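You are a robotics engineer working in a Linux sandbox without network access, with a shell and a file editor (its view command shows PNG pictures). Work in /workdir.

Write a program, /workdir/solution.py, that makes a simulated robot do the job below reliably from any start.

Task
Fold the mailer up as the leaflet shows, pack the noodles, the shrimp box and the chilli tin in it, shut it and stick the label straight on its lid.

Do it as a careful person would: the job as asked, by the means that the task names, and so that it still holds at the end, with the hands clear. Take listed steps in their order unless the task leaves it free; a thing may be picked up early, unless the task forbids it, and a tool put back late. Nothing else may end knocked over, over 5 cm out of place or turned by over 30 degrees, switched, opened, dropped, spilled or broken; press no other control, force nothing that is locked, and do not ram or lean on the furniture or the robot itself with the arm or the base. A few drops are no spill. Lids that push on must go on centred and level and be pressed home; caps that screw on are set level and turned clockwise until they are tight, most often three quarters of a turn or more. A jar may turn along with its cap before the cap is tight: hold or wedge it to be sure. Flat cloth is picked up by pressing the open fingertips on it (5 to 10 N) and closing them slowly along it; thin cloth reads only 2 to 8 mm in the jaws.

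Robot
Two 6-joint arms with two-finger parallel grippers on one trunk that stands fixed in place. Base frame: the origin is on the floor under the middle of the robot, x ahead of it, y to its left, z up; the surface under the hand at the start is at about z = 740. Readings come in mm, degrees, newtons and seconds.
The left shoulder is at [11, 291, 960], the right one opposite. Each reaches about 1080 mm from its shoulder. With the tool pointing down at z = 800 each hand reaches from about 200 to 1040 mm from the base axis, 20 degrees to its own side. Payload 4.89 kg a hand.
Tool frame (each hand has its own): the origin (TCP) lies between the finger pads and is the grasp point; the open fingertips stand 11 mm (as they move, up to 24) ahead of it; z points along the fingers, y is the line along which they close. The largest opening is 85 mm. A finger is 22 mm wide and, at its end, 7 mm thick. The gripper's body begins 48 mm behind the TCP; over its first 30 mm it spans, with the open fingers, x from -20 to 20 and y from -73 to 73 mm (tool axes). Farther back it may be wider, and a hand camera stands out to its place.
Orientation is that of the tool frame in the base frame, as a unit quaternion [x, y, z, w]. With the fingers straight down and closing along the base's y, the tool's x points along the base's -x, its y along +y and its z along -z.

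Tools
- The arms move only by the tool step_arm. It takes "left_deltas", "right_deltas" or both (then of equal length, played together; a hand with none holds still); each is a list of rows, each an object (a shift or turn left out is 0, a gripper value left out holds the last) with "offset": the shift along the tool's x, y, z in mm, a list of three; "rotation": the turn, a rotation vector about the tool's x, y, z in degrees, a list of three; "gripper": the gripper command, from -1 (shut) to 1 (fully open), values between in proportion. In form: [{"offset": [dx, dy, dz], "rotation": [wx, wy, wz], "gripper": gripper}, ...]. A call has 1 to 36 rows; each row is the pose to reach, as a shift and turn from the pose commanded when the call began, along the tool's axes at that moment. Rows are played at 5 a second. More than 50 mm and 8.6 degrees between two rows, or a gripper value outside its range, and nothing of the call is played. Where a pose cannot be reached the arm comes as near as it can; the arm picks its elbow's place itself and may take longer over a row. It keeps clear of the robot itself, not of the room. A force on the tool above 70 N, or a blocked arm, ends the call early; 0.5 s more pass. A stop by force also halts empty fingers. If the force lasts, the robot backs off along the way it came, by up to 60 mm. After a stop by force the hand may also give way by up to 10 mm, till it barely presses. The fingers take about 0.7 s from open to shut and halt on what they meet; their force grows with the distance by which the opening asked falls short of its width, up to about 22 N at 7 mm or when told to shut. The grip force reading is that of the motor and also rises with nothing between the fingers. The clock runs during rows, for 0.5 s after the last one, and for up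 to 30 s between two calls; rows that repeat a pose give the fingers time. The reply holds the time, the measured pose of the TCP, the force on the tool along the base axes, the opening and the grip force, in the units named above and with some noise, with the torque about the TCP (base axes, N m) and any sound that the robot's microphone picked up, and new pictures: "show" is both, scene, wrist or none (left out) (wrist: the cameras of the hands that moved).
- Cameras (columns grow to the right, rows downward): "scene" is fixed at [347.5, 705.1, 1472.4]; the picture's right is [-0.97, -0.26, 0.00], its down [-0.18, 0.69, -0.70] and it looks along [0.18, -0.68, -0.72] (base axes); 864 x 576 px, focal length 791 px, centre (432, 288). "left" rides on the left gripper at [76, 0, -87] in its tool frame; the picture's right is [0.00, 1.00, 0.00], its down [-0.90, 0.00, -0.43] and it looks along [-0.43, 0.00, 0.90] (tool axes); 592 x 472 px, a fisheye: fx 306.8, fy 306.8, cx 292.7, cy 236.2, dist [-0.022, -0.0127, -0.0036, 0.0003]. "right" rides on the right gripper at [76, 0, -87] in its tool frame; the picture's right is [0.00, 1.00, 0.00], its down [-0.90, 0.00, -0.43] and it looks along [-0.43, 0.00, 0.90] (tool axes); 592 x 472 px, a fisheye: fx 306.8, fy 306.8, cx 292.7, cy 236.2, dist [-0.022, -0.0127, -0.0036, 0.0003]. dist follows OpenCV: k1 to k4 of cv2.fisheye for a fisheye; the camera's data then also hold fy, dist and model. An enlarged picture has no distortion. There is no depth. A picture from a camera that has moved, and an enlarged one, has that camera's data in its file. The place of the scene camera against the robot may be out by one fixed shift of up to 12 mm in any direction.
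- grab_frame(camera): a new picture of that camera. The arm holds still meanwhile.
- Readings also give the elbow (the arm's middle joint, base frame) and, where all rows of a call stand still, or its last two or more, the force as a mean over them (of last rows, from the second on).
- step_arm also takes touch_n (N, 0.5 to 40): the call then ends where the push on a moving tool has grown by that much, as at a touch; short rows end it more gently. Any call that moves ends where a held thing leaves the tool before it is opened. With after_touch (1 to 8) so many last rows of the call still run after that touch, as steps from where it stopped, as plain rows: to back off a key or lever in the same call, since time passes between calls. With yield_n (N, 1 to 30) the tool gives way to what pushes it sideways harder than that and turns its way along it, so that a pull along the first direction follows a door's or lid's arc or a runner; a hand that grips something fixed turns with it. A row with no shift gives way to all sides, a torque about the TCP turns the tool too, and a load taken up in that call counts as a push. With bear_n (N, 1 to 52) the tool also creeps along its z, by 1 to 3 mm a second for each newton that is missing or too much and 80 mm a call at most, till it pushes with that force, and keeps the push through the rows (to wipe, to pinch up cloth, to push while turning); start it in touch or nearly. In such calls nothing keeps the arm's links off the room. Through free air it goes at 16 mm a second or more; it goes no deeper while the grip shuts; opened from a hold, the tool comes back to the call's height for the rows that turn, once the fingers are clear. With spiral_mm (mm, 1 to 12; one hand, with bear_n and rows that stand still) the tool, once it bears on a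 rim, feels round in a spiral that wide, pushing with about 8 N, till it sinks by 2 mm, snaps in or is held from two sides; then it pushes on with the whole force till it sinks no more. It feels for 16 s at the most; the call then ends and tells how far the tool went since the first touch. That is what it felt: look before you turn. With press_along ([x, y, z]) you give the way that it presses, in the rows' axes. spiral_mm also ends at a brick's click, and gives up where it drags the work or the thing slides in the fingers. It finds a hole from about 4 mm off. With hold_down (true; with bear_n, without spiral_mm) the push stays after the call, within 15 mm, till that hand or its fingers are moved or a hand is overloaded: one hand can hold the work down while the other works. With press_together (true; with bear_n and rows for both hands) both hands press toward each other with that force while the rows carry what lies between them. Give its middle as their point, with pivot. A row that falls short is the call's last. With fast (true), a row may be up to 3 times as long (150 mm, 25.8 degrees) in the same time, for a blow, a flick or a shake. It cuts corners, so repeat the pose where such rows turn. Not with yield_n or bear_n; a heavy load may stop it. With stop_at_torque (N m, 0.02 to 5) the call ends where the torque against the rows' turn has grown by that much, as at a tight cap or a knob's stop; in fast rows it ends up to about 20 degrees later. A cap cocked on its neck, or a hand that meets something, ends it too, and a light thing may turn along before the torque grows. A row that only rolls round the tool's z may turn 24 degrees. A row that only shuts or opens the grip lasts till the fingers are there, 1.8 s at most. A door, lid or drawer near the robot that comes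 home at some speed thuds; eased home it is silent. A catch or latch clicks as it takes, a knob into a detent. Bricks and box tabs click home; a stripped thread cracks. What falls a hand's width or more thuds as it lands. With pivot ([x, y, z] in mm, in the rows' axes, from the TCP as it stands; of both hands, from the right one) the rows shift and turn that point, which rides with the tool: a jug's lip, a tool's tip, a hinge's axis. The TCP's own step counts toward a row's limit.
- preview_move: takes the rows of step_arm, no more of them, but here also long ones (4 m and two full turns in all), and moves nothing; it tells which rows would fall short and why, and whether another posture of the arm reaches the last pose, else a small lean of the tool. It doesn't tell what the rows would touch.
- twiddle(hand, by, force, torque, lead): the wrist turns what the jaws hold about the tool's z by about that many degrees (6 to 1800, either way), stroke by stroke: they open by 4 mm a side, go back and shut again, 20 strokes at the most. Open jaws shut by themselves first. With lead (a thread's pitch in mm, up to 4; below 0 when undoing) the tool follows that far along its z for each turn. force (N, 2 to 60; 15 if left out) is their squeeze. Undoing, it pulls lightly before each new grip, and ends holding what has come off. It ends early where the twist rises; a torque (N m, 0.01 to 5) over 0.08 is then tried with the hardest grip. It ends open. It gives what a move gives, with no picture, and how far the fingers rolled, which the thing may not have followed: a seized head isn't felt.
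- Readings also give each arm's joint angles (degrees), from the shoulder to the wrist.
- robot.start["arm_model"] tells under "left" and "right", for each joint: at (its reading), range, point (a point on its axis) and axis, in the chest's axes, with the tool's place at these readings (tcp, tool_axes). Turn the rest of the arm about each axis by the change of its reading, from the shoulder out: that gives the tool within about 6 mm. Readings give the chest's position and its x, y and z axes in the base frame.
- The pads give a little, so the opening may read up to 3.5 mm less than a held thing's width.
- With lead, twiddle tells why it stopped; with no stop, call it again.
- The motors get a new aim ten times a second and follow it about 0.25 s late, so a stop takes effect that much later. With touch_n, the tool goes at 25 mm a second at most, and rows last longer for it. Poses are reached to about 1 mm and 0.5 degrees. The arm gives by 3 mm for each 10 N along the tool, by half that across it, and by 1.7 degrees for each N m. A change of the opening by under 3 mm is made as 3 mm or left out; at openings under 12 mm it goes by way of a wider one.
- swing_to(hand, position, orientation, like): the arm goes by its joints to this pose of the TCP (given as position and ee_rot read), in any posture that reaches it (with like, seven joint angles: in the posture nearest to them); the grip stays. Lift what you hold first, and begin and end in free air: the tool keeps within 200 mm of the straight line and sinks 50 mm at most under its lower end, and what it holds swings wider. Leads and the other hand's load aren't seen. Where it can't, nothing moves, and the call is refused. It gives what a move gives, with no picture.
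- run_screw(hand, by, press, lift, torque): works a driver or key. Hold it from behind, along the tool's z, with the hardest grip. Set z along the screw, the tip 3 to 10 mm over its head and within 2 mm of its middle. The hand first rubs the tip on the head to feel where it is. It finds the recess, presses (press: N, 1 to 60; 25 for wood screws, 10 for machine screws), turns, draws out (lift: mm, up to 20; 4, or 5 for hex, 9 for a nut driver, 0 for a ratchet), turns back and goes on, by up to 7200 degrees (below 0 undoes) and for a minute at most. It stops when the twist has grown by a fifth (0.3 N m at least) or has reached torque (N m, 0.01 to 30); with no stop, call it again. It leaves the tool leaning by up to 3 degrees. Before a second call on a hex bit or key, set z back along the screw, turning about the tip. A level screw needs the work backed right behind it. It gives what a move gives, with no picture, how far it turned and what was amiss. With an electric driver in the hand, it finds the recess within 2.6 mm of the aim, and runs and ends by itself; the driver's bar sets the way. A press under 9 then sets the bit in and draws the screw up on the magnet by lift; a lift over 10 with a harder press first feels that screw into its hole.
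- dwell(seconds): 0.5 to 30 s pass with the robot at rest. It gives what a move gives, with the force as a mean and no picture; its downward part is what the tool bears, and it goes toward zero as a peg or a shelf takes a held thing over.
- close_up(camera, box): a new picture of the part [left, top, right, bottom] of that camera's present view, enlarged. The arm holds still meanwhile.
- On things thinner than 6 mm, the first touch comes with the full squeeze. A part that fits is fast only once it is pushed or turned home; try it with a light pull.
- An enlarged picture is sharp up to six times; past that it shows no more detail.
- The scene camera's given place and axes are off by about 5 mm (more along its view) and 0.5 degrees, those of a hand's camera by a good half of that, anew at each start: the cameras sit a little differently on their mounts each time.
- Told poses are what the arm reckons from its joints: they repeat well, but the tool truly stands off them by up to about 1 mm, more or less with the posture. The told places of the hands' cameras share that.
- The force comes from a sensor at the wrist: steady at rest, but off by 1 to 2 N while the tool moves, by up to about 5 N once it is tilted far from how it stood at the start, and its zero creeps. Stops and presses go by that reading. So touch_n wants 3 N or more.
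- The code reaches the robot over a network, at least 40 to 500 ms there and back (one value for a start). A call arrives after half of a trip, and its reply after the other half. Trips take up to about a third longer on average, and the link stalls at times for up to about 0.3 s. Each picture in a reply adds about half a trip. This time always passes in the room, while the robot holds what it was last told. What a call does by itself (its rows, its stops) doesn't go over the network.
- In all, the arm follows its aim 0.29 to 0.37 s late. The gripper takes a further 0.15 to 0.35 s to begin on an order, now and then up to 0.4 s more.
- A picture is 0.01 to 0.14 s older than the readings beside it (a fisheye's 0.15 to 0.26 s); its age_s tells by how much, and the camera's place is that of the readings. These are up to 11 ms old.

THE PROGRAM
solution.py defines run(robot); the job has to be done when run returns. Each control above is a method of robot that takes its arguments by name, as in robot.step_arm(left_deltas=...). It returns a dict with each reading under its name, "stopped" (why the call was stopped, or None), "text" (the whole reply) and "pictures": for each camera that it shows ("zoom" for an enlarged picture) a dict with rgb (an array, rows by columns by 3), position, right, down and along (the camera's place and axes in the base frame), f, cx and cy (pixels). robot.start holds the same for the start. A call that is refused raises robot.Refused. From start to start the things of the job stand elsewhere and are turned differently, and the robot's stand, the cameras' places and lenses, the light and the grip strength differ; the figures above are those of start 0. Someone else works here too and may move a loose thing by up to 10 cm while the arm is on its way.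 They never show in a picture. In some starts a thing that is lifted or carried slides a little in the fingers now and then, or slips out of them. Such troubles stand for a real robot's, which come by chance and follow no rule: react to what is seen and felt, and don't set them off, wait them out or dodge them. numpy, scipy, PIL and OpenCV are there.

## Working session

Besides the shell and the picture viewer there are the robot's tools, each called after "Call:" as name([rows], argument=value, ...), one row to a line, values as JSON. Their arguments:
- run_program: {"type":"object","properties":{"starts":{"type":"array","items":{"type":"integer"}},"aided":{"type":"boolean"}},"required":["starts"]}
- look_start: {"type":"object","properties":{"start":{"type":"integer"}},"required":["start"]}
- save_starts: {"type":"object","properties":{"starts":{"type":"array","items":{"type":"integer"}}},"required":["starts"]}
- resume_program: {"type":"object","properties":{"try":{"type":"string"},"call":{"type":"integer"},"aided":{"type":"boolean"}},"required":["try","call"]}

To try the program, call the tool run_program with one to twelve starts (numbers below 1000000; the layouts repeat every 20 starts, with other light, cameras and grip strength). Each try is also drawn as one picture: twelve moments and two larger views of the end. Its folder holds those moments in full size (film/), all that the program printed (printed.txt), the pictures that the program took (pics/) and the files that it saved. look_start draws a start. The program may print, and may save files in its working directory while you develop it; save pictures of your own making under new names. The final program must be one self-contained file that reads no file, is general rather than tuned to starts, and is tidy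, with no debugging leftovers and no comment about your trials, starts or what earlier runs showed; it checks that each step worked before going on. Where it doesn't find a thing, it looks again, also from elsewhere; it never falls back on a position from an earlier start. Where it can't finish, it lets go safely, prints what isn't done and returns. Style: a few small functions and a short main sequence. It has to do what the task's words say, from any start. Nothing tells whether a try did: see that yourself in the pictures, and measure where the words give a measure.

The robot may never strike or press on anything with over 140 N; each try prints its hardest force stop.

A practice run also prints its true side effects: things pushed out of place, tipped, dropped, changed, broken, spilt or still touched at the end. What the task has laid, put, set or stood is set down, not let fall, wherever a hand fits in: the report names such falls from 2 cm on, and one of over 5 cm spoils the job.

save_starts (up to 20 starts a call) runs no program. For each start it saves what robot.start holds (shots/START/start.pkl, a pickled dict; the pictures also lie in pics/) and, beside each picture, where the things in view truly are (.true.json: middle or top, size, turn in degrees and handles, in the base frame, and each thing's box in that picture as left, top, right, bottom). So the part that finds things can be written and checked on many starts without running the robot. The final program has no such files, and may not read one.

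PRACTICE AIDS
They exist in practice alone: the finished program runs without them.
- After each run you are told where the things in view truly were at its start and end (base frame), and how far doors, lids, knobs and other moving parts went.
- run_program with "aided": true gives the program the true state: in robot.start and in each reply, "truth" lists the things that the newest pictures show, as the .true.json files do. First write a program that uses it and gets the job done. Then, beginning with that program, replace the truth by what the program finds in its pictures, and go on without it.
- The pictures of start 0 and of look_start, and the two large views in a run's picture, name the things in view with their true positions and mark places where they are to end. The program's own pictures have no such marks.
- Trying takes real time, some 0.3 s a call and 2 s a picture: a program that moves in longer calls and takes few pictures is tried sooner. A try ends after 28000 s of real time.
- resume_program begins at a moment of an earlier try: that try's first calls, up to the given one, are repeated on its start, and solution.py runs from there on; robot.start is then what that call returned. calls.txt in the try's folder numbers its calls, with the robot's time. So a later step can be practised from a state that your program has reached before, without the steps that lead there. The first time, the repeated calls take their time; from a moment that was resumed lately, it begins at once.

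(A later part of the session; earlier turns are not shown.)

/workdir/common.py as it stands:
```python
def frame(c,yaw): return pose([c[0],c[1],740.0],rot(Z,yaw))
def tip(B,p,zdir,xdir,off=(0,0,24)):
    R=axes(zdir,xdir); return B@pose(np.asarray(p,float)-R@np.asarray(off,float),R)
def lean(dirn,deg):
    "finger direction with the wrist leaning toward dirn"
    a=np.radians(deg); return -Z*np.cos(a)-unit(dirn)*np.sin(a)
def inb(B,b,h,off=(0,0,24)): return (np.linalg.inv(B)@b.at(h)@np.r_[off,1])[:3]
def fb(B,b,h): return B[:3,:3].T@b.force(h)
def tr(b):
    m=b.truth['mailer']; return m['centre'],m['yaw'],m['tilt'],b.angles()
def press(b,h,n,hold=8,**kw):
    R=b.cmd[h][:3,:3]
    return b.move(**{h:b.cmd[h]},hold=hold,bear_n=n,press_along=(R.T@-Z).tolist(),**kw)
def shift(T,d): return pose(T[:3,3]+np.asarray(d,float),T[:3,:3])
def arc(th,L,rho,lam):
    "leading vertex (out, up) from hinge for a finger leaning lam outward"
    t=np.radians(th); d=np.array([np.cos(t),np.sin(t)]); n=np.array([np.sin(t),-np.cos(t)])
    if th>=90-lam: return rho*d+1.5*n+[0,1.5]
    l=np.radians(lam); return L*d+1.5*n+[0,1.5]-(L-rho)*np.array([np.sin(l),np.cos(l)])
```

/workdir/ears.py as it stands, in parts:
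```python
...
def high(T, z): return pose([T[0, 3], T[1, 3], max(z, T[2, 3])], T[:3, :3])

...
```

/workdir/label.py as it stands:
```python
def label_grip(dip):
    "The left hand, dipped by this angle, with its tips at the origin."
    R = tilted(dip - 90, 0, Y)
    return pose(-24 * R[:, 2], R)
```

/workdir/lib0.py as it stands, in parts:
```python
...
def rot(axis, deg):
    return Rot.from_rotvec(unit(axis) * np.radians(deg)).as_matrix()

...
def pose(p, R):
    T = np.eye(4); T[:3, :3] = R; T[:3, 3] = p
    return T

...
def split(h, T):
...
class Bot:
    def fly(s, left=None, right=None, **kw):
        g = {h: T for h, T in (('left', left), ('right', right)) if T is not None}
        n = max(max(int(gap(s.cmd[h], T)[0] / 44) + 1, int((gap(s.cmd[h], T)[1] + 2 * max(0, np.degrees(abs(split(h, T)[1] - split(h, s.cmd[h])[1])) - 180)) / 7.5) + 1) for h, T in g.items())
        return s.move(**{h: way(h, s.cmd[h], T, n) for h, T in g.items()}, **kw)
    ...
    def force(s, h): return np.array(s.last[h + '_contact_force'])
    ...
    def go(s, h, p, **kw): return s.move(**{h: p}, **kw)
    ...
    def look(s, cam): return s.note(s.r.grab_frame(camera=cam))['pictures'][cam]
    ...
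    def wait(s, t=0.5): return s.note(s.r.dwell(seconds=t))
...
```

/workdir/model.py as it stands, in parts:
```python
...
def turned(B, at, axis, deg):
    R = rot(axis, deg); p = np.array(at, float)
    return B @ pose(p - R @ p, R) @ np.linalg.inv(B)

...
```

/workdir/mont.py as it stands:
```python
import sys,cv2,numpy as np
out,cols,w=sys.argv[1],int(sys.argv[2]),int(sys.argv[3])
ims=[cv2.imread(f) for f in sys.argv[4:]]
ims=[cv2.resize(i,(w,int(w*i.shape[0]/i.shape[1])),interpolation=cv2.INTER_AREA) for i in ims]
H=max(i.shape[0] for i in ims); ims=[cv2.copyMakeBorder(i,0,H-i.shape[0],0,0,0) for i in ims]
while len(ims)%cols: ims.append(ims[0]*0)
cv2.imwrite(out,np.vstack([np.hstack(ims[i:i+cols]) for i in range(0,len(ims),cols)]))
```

View /workdir/tmp/a.png

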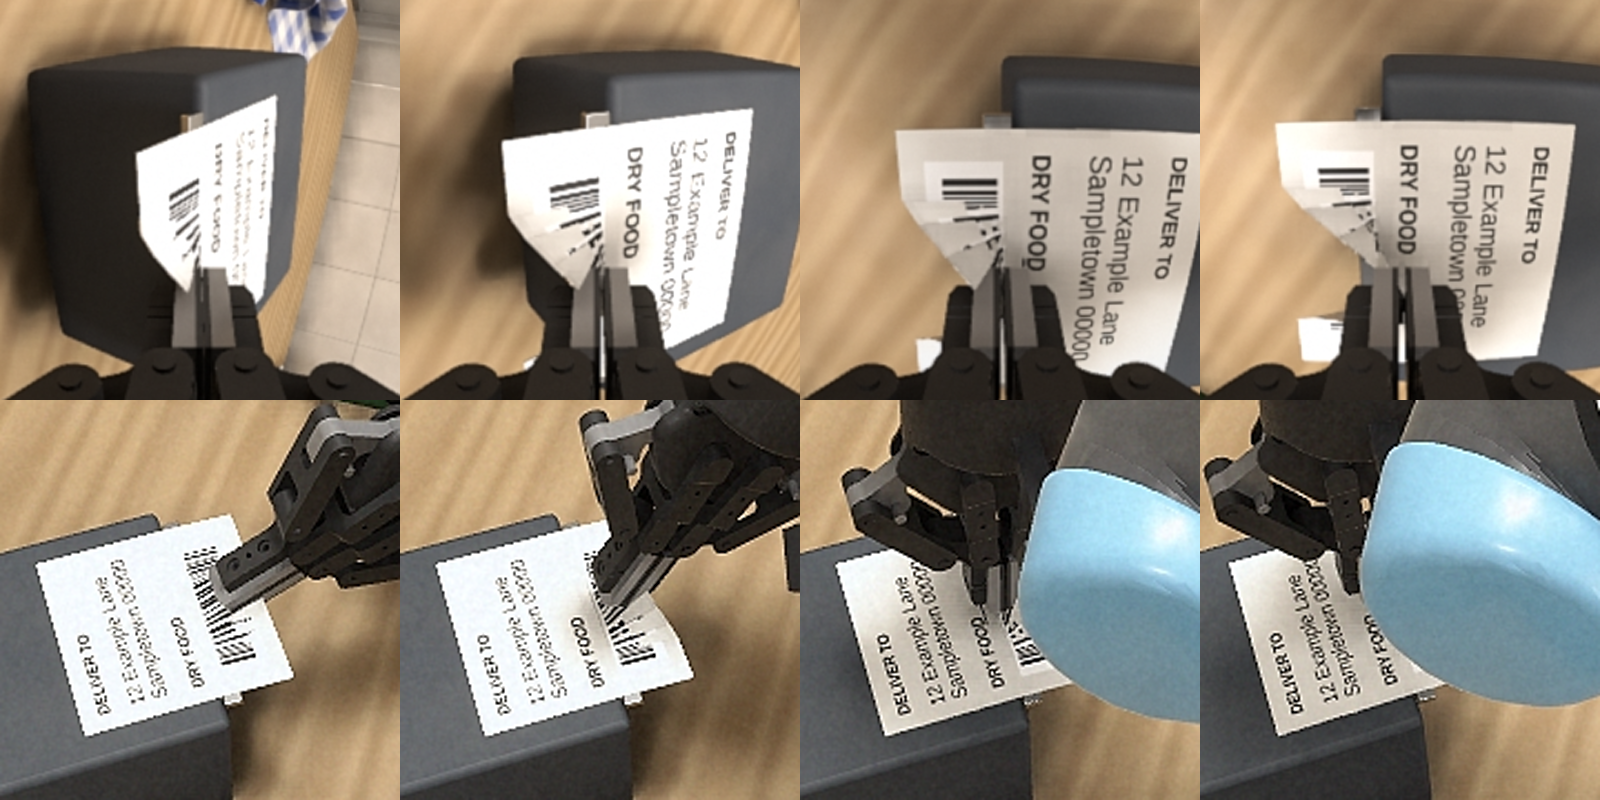

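```bash
cd /workdir
cat > exp.py <<'E'
def lab(b,t,pic=True):
    b.truth={}; b.look('left'); l=b.truth.get('label'); f=b.truth.get('label feeder'); print(t,b.last['left_grip_width'],rot(Z,-33)@(b.force('left')-F0[0]),l and (l['centre'],l['yaw'],l['tilt'],l['foot_top_z']),f and (f['centre'],f['tilt']))
    return l
F0=[0]
def run(robot):
    b=Bot(robot)
    L=pose([519,289,815],rot(Z,-57+90))
    def at(r,dip,s=0,v=0):
        G=label_grip(dip); a=np.radians(dip); return L@shift(G,np.array([-15.3+s*(1-np.cos(a)),v,s*np.sin(a)])-r*G[:3,2])
    for v,top in ((0,130),(31,100)):
        b.go('left',high(b.cmd['left'],950))
        b.fly(left=shift(at(60,30,0,v),(0,0,10)),grip=30)
        b.go('left',[at(30,30,0,v),at(11,30,0,v)],step=15,hold=2); F0[0]=b.force('left'); lab(b,'at')
        b.go('left',at(11,30,0,v),grip=0,hold=3); lab(b,'pinched')
        for a,d in ((30,60),(60,90),(90,top)):
            b.go('left',[at(11+(x-30)/30,x,0,v) for x in np.linspace(a,d,6)[1:]]); lab(b,d)
        for s in (1,2,4,6,9,15,30,40,65):
            b.go('left',at(11+(top-30)/30,top,s,v),step=3); l=lab(b,s)
            if b.last['left_grip_width']<0.2: break
        if l and l['centre'][2]>835: break
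E
./mk.sh common.py model.py ears.py side.py lid.py label.py exp.py
```

```text
(no output)
```

Call:
run_program(starts=[0], aided=true)

```text
start 0: the program ran to its end; ended at 37 s after 30 calls; force stops 0; side effects: kit label feed tipped; kit label is still touched; picture: runs/043_start0/film.png
truly, at the start (base frame, mm): mailer middle [443.0, -2.0, 741.0], turned -93.0 degrees; noodles middle [568.0, -365.0, 758.0], turned -83.0 degrees; mailer inside top [447.0, -2.0, 743.0], turned -93.0 degrees; shrimp box middle [480.0, -368.0, 758.0], turned -88.0 degrees; chilli tin middle [393.0, -381.0, 758.0], turned -85.0 degrees; label middle [519.0, 289.0, 815.0], turned -57.0 degrees; mailer left lid wing middle [644.0, 101.0, 741.0], turned to 0.0 degrees (shut 90.0, open 0.0); mailer lid middle [637.0, -14.0, 741.0], turned to -0.0 degrees (shut 90.0, open 0.0); mailer tuck flap middle [730.0, -19.0, 741.0], turned to -0.0 degrees (shut 90.0, open 0.0); mailer left back ear middle [547.0, 115.0, 741.0], turned to 0.0 degrees (shut 90.0, open 0.0); mailer back wall middle [541.0, -8.0, 741.0], turned to -0.0 degrees (shut 90.0, open 0.0); mailer right lid wing middle [630.0, -128.0, 741.0], turned to 0.0 degrees (shut 90.0, open 0.0); goods board middle [480.0, -373.0, 745.0], turned -85.0 degrees; mailer right back ear middle [532.0, -130.0, 741.0], turned to 0.0 degrees (shut 90.0, open 0.0); mailer left outer wall middle [451.0, 133.0, 741.0], turned to 0.0 degrees (shut 90.0, open 0.0); mailer left wall top middle [453.0, 172.0, 741.0], turned to 0.0 degrees (shut 90.0, open 0.0)
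truly, at the end (base frame, mm): mailer middle [443.0, -2.0, 741.0], turned -93.0 degrees; noodles middle [568.0, -365.0, 758.0], turned -83.0 degrees; mailer inside top [447.0, -2.0, 743.0], turned -93.0 degrees; shrimp box middle [480.0, -368.0, 758.0], turned -88.0 degrees; chilli tin middle [393.0, -381.0, 758.0], turned -85.0 degrees; label middle [594.0, 339.0, 862.0], turned -57.0 degrees; label feeder middle [591.0, 337.0, 809.0], turned -57.0 degrees; napkin middle [673.0, 563.0, 757.0], its own corners [[637.0, 546.0, 741.0], [579.0, 609.0, 752.0], [678.0, 659.0, 741.0], [776.0, 446.0, 741.0]], 31% lying open; mailer left inner wall middle [456.0, 212.0, 741.0], turned to 0.0 degrees (shut 90.0, open 0.0); mailer left wall top middle [453.0, 172.0, 741.0], turned to 0.0 degrees (shut 90.0, open 0.0); mailer left back ear middle [547.0, 115.0, 741.0], turned to 0.0 degrees (shut 90.0, open 0.0); mailer left lid wing middle [644.0, 101.0, 741.0], turned to 0.0 degrees (shut 90.0, open 0.0); goods board middle [480.0, -373.0, 745.0], turned -85.0 degrees; mailer left outer wall middle [451.0, 133.0, 741.0], turned to 0.0 degrees (shut 90.0, open 0.0); mailer right inner wall middle [430.0, -216.0, 741.0], turned to 0.0 degrees (shut 90.0, open 0.0); mailer left front ear middle [354.0, 126.0, 741.0], turned to -0.0 degrees (shut 90.0, open 0.0)
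truly, parts that move: mailer left lid wing turns from 90 (shut) to 0 (open) degrees: 0 at the start, 0 to 0 on the way, 0 at the end; mailer lid turns from 90 (shut) to 0 (open) degrees: -0 at the start, -0 to -0 on the way, -0 at the end; mailer tuck flap turns from 90 (shut) to 0 (open) degrees: -0 at the start, -0 to -0 on the way, -0 at the end; mailer left back ear turns from 90 (shut) to 0 (open) degrees: 0 at the start, 0 to 0 on the way, 0 at the end; mailer back wall turns from 90 (shut) to 0 (open) degrees: -0 at the start, -0 to -0 on the way, -0 at the end; mailer right lid wing turns from 90 (shut) to 0 (open) degrees: 0 at the start, 0 to 0 on the way, 0 at the end; mailer right back ear turns from 90 (shut) to 0 (open) degrees: 0 at the start, 0 to 0 on the way, 0 at the end; mailer left outer wall turns from 90 (shut) to 0 (open) degrees: 0 at the start, 0 to 0 on the way, 0 at the end
at 30.4 [0. 0. 0.] ([519.0, 289.0, 815.0], -57.0, 0, [814.0, 816.0]) ([549.0, 310.0, 777.0], 0)
pinched 0.4 [0.9 0.3 0.2] ([519.0, 289.0, 823.0], -57.0, 0, [814.0, 831.0]) ([549.0, 310.0, 777.0], 0)
60 0.4 [ 2.7 -0.6 -4.5] ([519.0, 289.0, 828.0], -57.0, 0, [814.0, 842.0]) ([549.0, 310.0, 777.0], 0)
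90 0.4 [-0.6 -1.5 -5.3] ([519.0, 289.0, 830.0], -57.0, 0, [814.0, 846.0]) ([549.0, 310.0, 777.0], 0)
130 0.4 [-5.2 -2.3 -3.7] ([519.0, 289.0, 827.0], -57.0, 0, [814.0, 839.0]) ([549.0, 310.0, 777.0], 0)
1 0.4 [-9.8 -3.1 -4.5] ([519.0, 289.0, 827.0], -57.0, 0, [814.0, 839.0]) ([549.0, 310.0, 777.0], 0)
2 0.4 [-11.7  -2.4  -4. ] ([519.0, 289.0, 827.0], -57.0, 0, [814.0, 839.0]) ([549.0, 310.0, 777.0], 0)
4 0.8 [-15.3  -3.2  -2.2] ([520.0, 290.0, 829.0], -57.0, 1, [816.0, 841.0]) ([550.0, 310.0, 779.0], 1)
6 1.6 [-16.4  -2.1  -1.4] ([522.0, 291.0, 830.0], -57.0, 3, [817.0, 842.0]) ([551.0, 311.0, 780.0], 3)
9 2.8 [-17.4  -2.7   0.1] ([524.0, 293.0, 832.0], -57.0, 5, [819.0, 844.0]) ([552.0, 312.0, 782.0], 5)
15 4.8 [-18.4  -2.1   3.2] ([530.0, 297.0, 835.0], -57.0, 9, [822.0, 849.0]) ([555.0, 314.0, 786.0], 9)
30 8.4 [-16.4   0.4   9. ] ([547.0, 308.0, 844.0], -57.0, 21, [828.0, 861.0]) ([564.0, 320.0, 796.0], 21)
40 8.4 [-12.7  -1.    9.4] ([560.0, 317.0, 852.0], -57.0, 29, [830.0, 875.0]) ([572.0, 324.0, 802.0], 29)
65 5.6 [-4.2  0.3  6.2] ([594.0, 339.0, 862.0], -57.0, 49, [827.0, 896.0]) ([591.0, 337.0, 809.0], 49)
```

```bash
cd /workdir
cat > exp.py <<'E'
def lab(b,t,pic=True):
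    b.truth={}; tq=np.array(b.last['left_torque']); snd=[x for x in b.last['text'].split('\n') if 'heard' in x]; b.look('left'); l=b.truth.get('label'); f=b.truth.get('label feeder')
    print(t,*snd,b.last['left_grip_width'],rot(Z,-33)@(b.force('left')-F0[0]),np.round(rot(Z,-33)@tq*100),l and (l['centre'],l['yaw'],l['tilt'],l['foot_top_z']),f and (f['centre'],f['tilt']))
    if l and f and abs(np.linalg.norm(np.subtract(l['centre'],f['centre'])[:2])-36.7)>8: raise RuntimeError('off')
F0=[0]
def run(robot):
    b=Bot(robot)
    L=pose([519,289,815],rot(Z,-57+90))
    def at(r,dip,v=0):
        G=label_grip(dip); return L@shift(G,np.array([-15.3,v,0])-r*G[:3,2])
    def take(v):
        b.fly(left=shift(at(60,30,v),(0,0,10)),grip=30)
        b.go('left',[at(30,30,v),at(11,30,v)],step=15,hold=2); F0[0]=b.force('left')
        b.go('left',at(11,30,v),grip=0,hold=3); lab(b,f'pinched {v}')
    def pull(name,d,n=9):
        T=b.cmd['left']; b.go('left',shift(T,L[:3,:3]@d),step=1.0,touch_n=n); lab(b,name); b.wait(2); lab(b,'  later'); b.go('left',T,step=3)
    def drop(v):
        b.go('left',at(11,30,v),grip=30,hold=2); lab(b,'opened'); b.go('left',at(50,30,v)); lab(b,'away')
    b.go('left',high(b.cmd['left'],950))
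    take(35); pull('up',[0,0,14]); pull('side',[0,10,0]); pull('in',[0,-10,0])
    b.go('left',[at(11,x,35) for x in np.linspace(30,90,10)]); pull('up90',[4,-4,12]); b.go('left',[at(11,x,35) for x in np.linspace(90,30,10)]); drop(35)
    take(15); pull('up',[0,0,14]); drop(15)
    take(0); pull('down',[0,0,-14],25); pull('push',[10,0,0],8)
    T=b.cmd['left']
    for ax,nm in ((Z,'yaw'),(X,'roll')):
        for a in (4,8):
            b.go('left',turned(L,(-25,0,5),ax,a)@T); lab(b,f'{nm} {a}')
        b.go('left',T)
    drop(0)
E
./mk.sh common.py model.py ears.py side.py lid.py label.py exp.py
```

```text
(no output)
```

Call:
run_program(starts=[0], aided=true)

```text
start 0: the program crashed; ended at 36 s after 23 calls; force stops 0; side effects: kit label is still touched; picture: runs/044_start0/film.png
truly, at the start (base frame, mm): mailer middle [443.0, -2.0, 741.0], turned -93.0 degrees; noodles middle [568.0, -365.0, 758.0], turned -83.0 degrees; mailer inside top [447.0, -2.0, 743.0], turned -93.0 degrees; shrimp box middle [480.0, -368.0, 758.0], turned -88.0 degrees; chilli tin middle [393.0, -381.0, 758.0], turned -85.0 degrees; label middle [519.0, 289.0, 815.0], turned -57.0 degrees; mailer left lid wing middle [644.0, 101.0, 741.0], turned to 0.0 degrees (shut 90.0, open 0.0); mailer lid middle [637.0, -14.0, 741.0], turned to -0.0 degrees (shut 90.0, open 0.0); mailer tuck flap middle [730.0, -19.0, 741.0], turned to -0.0 degrees (shut 90.0, open 0.0); mailer left back ear middle [547.0, 115.0, 741.0], turned to 0.0 degrees (shut 90.0, open 0.0); mailer back wall middle [541.0, -8.0, 741.0], turned to -0.0 degrees (shut 90.0, open 0.0); mailer right lid wing middle [630.0, -128.0, 741.0], turned to 0.0 degrees (shut 90.0, open 0.0);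 goods board middle [480.0, -373.0, 745.0], turned -85.0 degrees; mailer right back ear middle [532.0, -130.0, 741.0], turned to 0.0 degrees (shut 90.0, open 0.0); mailer left outer wall middle [451.0, 133.0, 741.0], turned to 0.0 degrees (shut 90.0, open 0.0); mailer left wall top middle [453.0, 172.0, 741.0], turned to 0.0 degrees (shut 90.0, open 0.0)
truly, at the end (base frame, mm): mailer middle [443.0, -2.0, 741.0], turned -93.0 degrees; noodles middle [568.0, -365.0, 758.0], turned -83.0 degrees; mailer inside top [447.0, -2.0, 743.0], turned -93.0 degrees; shrimp box middle [480.0, -368.0, 758.0], turned -88.0 degrees; chilli tin middle [393.0, -381.0, 758.0], turned -85.0 degrees; label middle [532.0, 289.0, 835.0], turned -57.0 degrees; label feeder middle [550.0, 310.0, 777.0], turned -57.0 degrees; mailer left inner wall middle [456.0, 212.0, 741.0], turned to 0.0 degrees (shut 90.0, open 0.0); mailer left wall top middle [453.0, 172.0, 741.0], turned to 0.0 degrees (shut 90.0, open 0.0); mailer left outer wall middle [451.0, 133.0, 741.0], turned to 0.0 degrees (shut 90.0, open 0.0); mailer left back ear middle [547.0, 115.0, 741.0], turned to 0.0 degrees (shut 90.0, open 0.0); mailer left front ear middle [354.0, 126.0, 741.0], turned to -0.0 degrees (shut 90.0, open 0.0); mailer left lid wing middle [644.0, 101.0, 741.0], turned to 0.0 degrees (shut 90.0, open 0.0); goods board middle [480.0, -373.0, 745.0], turned -85.0 degrees; napkin middle [673.0, 563.0, 757.0], its own corners [[637.0, 546.0, 741.0], [579.0, 609.0, 752.0], [678.0, 659.0, 741.0], [776.0, 446.0, 741.0]], 31% lying open; mailer back wall middle [541.0, -8.0, 741.0], turned to -0.0 degrees (shut 90.0, open 0.0)
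truly, parts that move: mailer left lid wing turns from 90 (shut) to 0 (open) degrees: 0 at the start, 0 to 0 on the way, 0 at the end; mailer lid turns from 90 (shut) to 0 (open) degrees: -0 at the start, -0 to -0 on the way, -0 at the end; mailer tuck flap turns from 90 (shut) to 0 (open) degrees: -0 at the start, -0 to -0 on the way, -0 at the end; mailer left back ear turns from 90 (shut) to 0 (open) degrees: 0 at the start, 0 to 0 on the way, 0 at the end; mailer back wall turns from 90 (shut) to 0 (open) degrees: -0 at the start, -0 to -0 on the way, -0 at the end; mailer right lid wing turns from 90 (shut) to 0 (open) degrees: 0 at the start, 0 to 0 on the way, 0 at the end; mailer right back ear turns from 90 (shut) to 0 (open) degrees: 0 at the start, 0 to 0 on the way, 0 at the end; mailer left outer wall turns from 90 (shut) to 0 (open) degrees: 0 at the start, 0 to 0 on the way, 0 at the end
pinched 35 0.4 [-3.1  2.8  3.4] [-25.   6. -26.] ([520.0, 290.0, 823.0], -57.0, 0, [814.0, 831.0]) ([550.0, 310.0, 777.0], 0)
up 0.4 [-2.6  1.5 -1.7] [-13.  28. -33.] ([520.0, 290.0, 823.0], -57.0, 0, [814.0, 832.0]) ([550.0, 310.0, 777.0], 0)
  later 0.4 [-2.3  1.7 -1.3] [-16.  26. -33.] ([520.0, 290.0, 823.0], -57.0, 0, [814.0, 832.0]) ([550.0, 310.0, 777.0], 0)
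side 0.4 [-1.7  1.7  0.7] [-24.  27. -45.] ([520.0, 290.0, 823.0], -57.0, 0, [814.0, 831.0]) ([550.0, 310.0, 777.0], 0)
  later 0.4 [-5.1 -0.5  2.6] [-30.  24. -37.] ([520.0, 290.0, 823.0], -57.0, 0, [814.0, 831.0]) ([550.0, 310.0, 777.0], 0)
in 0.4 [-0.8  2.9  2. ] [-24.  18. -35.] ([520.0, 290.0, 822.0], -57.0, 0, [814.0, 831.0]) ([550.0, 310.0, 777.0], 0)
  later 0.4 [-4.   3.6  2.9] [-23.  22. -39.] ([520.0, 290.0, 823.0], -57.0, 0, [814.0, 831.0]) ([550.0, 310.0, 777.0], 0)
up90 0.4 [ 1.  -1.1 -2.1] [-2. -7.  1.] ([532.0, 289.0, 836.0], -56.0, 15, [815.0, 856.0]) ([550.0, 310.0, 777.0], 0)
Traceback (most recent call last):
  File "solution.py", line 422, in run
    b.go('left',[at(11,x,35) for x in np.linspace(30,90,10)]); pull('up90',[4,-4,12]); b.go('left',[at(11,x,35) for x in np.linspace(90,30,10)]); drop(35)
                                                               ~~~~^^^^^^^^^^^^^^^^^^
  File "solution.py", line 417, in pull
    T=b.cmd['left']; b.go('left',shift(T,L[:3,:3]@d),step=1.0,touch_n=n); lab(b,name); b.wait(2); lab(b,'  later'); b.go('left',T,step=3)
                                                                          ~~~^^^^^^^^
  File "solution.py", line 405, in lab
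    if l and f and abs(np.linalg.norm(np.subtract(l['centre'],f['centre'])[:2])-36.7)>8: raise RuntimeError('off')
                                                                                         ^^^^^^^^^^^^^^^^^^^^^^^^^
RuntimeError: off
```

```bash
cd /workdir; cat runs/044_start0/calls.txt | tr '\n' ';'; P=runs/044_start0; python3 mont.py tmp/a.png 3 520 $(ls $P/pics/*_left.png | sed -n '2p;8p;9p') $(ls $P/film/*.png | tail -3)
```

```text
1 1.0 s step_arm;2 4.2 s step_arm;3 6.5 s step_arm;4 8.8 s step_arm;5 9.1 s grab_frame;6 11.3 s step_arm;7 11.6 s grab_frame;8 14.5 s dwell;9 14.8 s grab_frame;10 16.1 s step_arm;11 17.9 s step_arm;12 18.2 s grab_frame;13 21.1 s dwell;14 21.4 s grab_frame;15 22.6 s step_arm;16 24.3 s step_arm;17 24.6 s grab_frame;18 27.4 s dwell;19 27.7 s grab_frame;20 28.9 s step_arm;21 31.8 s step_arm;22 35.6 s step_arm;23 35.9 s grab_frame;
```

View /workdir/tmp/a.png

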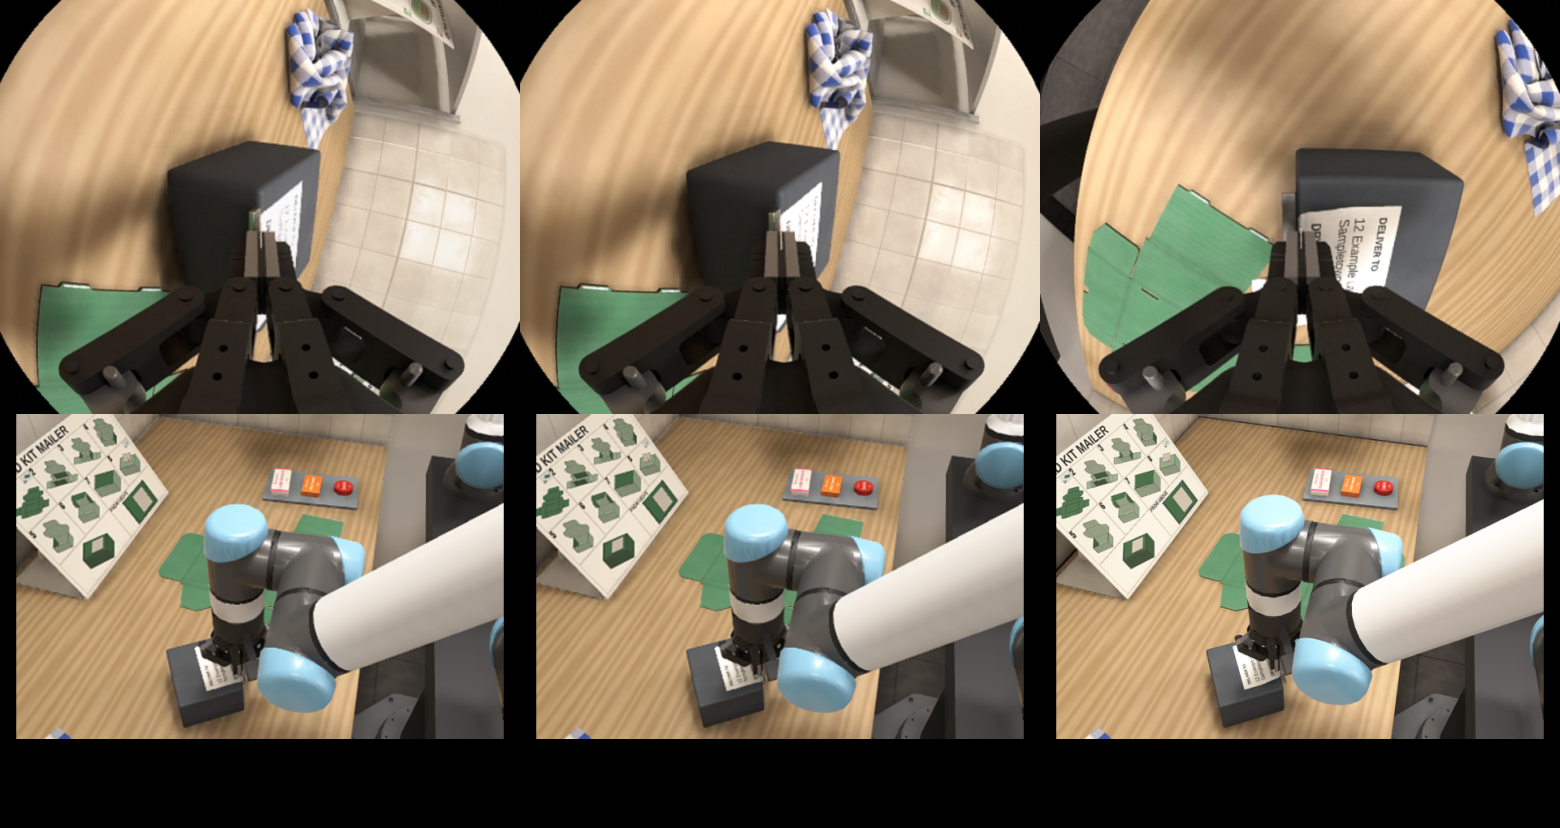

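```bash
cd /workdir && ls && cat lib0.py common.py
```

```text
__pycache__
clr.py
common.py
ears.py
exp.py
exp_sides.py
kin.py
label.py
lib0.py
lid.py
lid_038.py
mk.sh
model.py
mont.py
pics
runs
shots
side.py
solution.py
start0
tmp
vis.py
import json
import numpy as np
import cv2
from scipy.spatial.transform import Rotation as Rot, Slerp
np.set_printoptions(precision=1, suppress=True, linewidth=200)

def unit(v):
    v = np.asarray(v, float)
    return v / np.linalg.norm(v)

def rot(axis, deg):
    return Rot.from_rotvec(unit(axis) * np.radians(deg)).as_matrix()

X, Y, Z = np.eye(3)

def pose(p, R):
    T = np.eye(4); T[:3, :3] = R; T[:3, 3] = p
    return T

def axes(z, x):
    z = unit(z); x = unit(np.asarray(x, float) - z * np.dot(x, z))
    return np.column_stack([x, np.cross(z, x), z])

def blend(A, B, s):
    w = Rot.from_matrix(A[:3, :3].T @ B[:3, :3]).as_rotvec()
    return pose(A[:3, 3] + s * (B[:3, 3] - A[:3, 3]), A[:3, :3] @ Rot.from_rotvec(w * s).as_matrix())

def gap(A, B):
    return np.linalg.norm(A[:3, 3] - B[:3, 3]), np.degrees(Rot.from_matrix(A[:3, :3].T @ B[:3, :3]).magnitude())

DOWN = np.diag([-1.0, 1.0, -1.0])

def split(h, T):
    "Lean (a rotation vector) and heading of a hand, the heading within the wrist's range."
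    w = np.cross(-Z, T[:3, 2]); n = np.linalg.norm(w)
    w = w / max(n, 1e-9) * np.arctan2(n, -T[2, 2])
    H = Rot.from_rotvec(-w).as_matrix() @ T[:3, :3] @ DOWN
    wrist = T[:3, 3] - 242 * T[:3, 2]; side = 1 if h == 'left' else -1
    d = wrist[:2] - [60, 420 * side]
    arm = np.arctan2(d[1], d[0]) + side * np.arcsin(min(1, 130 / np.linalg.norm(d)))
    return w, arm + (np.arctan2(H[1, 0], H[0, 0]) - arm + np.pi) % (2 * np.pi) - np.pi

def way(h, A, B, n=8):
    (w0, a0), (w1, a1) = split(h, A), split(h, B)
    return [pose(A[:3, 3] + s * (B[:3, 3] - A[:3, 3]), Rot.from_rotvec(w0 + s * (w1 - w0)).as_matrix() @ rot(Z, np.degrees(a0 + s * (a1 - a0))) @ DOWN) for s in np.arange(1, n + 1) / n]

class Bot:
    def fly(s, left=None, right=None, **kw):
        g = {h: T for h, T in (('left', left), ('right', right)) if T is not None}
        n = max(max(int(gap(s.cmd[h], T)[0] / 44) + 1, int((gap(s.cmd[h], T)[1] + 2 * max(0, np.degrees(abs(split(h, T)[1] - split(h, s.cmd[h])[1])) - 180)) / 7.5) + 1) for h, T in g.items())
        return s.move(**{h: way(h, s.cmd[h], T, n) for h, T in g.items()}, **kw)
    def __init__(s, robot):
        s.r = robot; s.truth = {}; s.cmd = {}; s.last = {}
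        s.note(robot.start)
        if 'left_position' not in s.last: s.note(robot.dwell(seconds=0.5))
        s.loose = set()
        for h in ('left', 'right'): s.loose.add(h); s.sync(h)
    def sync(s, h):
        T = s.at(h); f = s.force(h)
        if np.linalg.norm(f) < 3: s.loose.discard(h)
        else: T[:3, 3] -= 0.15 * f + 0.15 * T[:3, 2] * (T[:3, 2] @ f)
        s.cmd[h] = T
    def note(s, r):
        s.last.update(r)
        for t in r.get('truth', []) or []: s.truth[t['name']] = t
        return r
    def at(s, h):
        return pose(s.last[h + '_position'], Rot.from_quat(s.last[h + '_ee_rot']).as_matrix())
    def force(s, h): return np.array(s.last[h + '_contact_force'])
    def move(s, left=None, right=None, step=45, turn=8, grip=None, hold=0, **kw):
        paths = {h: (p if isinstance(p, list) else [p]) for h, p in (('left', left), ('right', right)) if p is not None}
        n = max(len(p) for p in paths.values())
        for h in paths: paths[h] = [s.cmd[h]] + paths[h] + [paths[h][-1]] * (n - len(paths[h]))
        rows = {h: [] for h in paths}
        for i in range(n):
            k = max(max(int(np.ceil(d / step - 1e-6)), int(np.ceil(a / turn - 1e-6)), 1) for d, a in (gap(p[i], p[i + 1]) for p in paths.values()))
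            for h, p in paths.items(): rows[h] += [blend(p[i], p[i + 1], (j + 1) / k) for j in range(k)]
        for h in rows: rows[h] += [rows[h][-1]] * hold
        total = len(next(iter(rows.values())))
        for a in range(0, total, 36):
            args = {}
            for h in rows:
                inv = np.linalg.inv(s.cmd[h]); out = []
                for T in rows[h][a:a + 36]:
                    D = inv @ T
                    row = {'offset': D[:3, 3].tolist(), 'rotation': np.degrees(Rot.from_matrix(D[:3, :3]).as_rotvec()).tolist()}
                    g = grip.get(h) if isinstance(grip, dict) else grip
                    if g is not None: row['gripper'] = float(np.clip(g / 42.5 - 1, -1, 1))
                    out.append(row)
                args[h + '_deltas'] = out
            r = s.note(s.r.step_arm(**args, **kw))
            for h in rows:
                s.cmd[h] = rows[h][a:a + 36][-1]
                if r['stopped'] or 'bear_n' in kw or 'yield_n' in kw or 'out of reach' in r['text']: s.loose.add(h)
                if h in s.loose: s.sync(h)
            if 'out of reach' in r['text']: raise RuntimeError([l for l in r['text'].split('\n') if 'out of reach' in l or 'angles' in l or 'position' in l])
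            if r['stopped']:
                print('  stopped:', r['stopped'][:90]) if 'as was asked' not in r['stopped'] else None; break
        return r
    def go(s, h, p, **kw): return s.move(**{h: p}, **kw)
    def swing(s, h, T):
        r = s.note(s.r.swing_to(hand=h, position=T[:3, 3].tolist(), orientation=Rot.from_matrix(T[:3, :3]).as_quat().tolist()))
        s.cmd[h] = T if gap(T, s.at(h))[0] < 3 else s.at(h)
        return r
    def look(s, cam): return s.note(s.r.grab_frame(camera=cam))['pictures'][cam]
    def zoom(s, cam, box): return s.note(s.r.close_up(camera=cam, box=box))['pictures']['zoom']
    def wait(s, t=0.5): return s.note(s.r.dwell(seconds=t))
    def angles(s, *keys):
        return {n[7:]: t['now'] for n, t in s.truth.items() if 'now' in t and (abs(t['now']) > 0.5 if not keys else any(k in n for k in keys))}
def frame(c,yaw): return pose([c[0],c[1],740.0],rot(Z,yaw))
def tip(B,p,zdir,xdir,off=(0,0,24)):
    R=axes(zdir,xdir); return B@pose(np.asarray(p,float)-R@np.asarray(off,float),R)
def lean(dirn,deg):
    "finger direction with the wrist leaning toward dirn"
    a=np.radians(deg); return -Z*np.cos(a)-unit(dirn)*np.sin(a)
def inb(B,b,h,off=(0,0,24)): return (np.linalg.inv(B)@b.at(h)@np.r_[off,1])[:3]
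def fb(B,b,h): return B[:3,:3].T@b.force(h)
def tr(b):
    m=b.truth['mailer']; return m['centre'],m['yaw'],m['tilt'],b.angles()
def press(b,h,n,hold=8,**kw):
    R=b.cmd[h][:3,:3]
    return b.move(**{h:b.cmd[h]},hold=hold,bear_n=n,press_along=(R.T@-Z).tolist(),**kw)
def shift(T,d): return pose(T[:3,3]+np.asarray(d,float),T[:3,:3])
def arc(th,L,rho,lam):
    "leading vertex (out, up) from hinge for a finger leaning lam outward"
    t=np.radians(th); d=np.array([np.cos(t),np.sin(t)]); n=np.array([np.sin(t),-np.cos(t)])
    if th>=90-lam: return rho*d+1.5*n+[0,1.5]
    l=np.radians(lam); return L*d+1.5*n+[0,1.5]-(L-rho)*np.array([np.sin(l),np.cos(l)])
```

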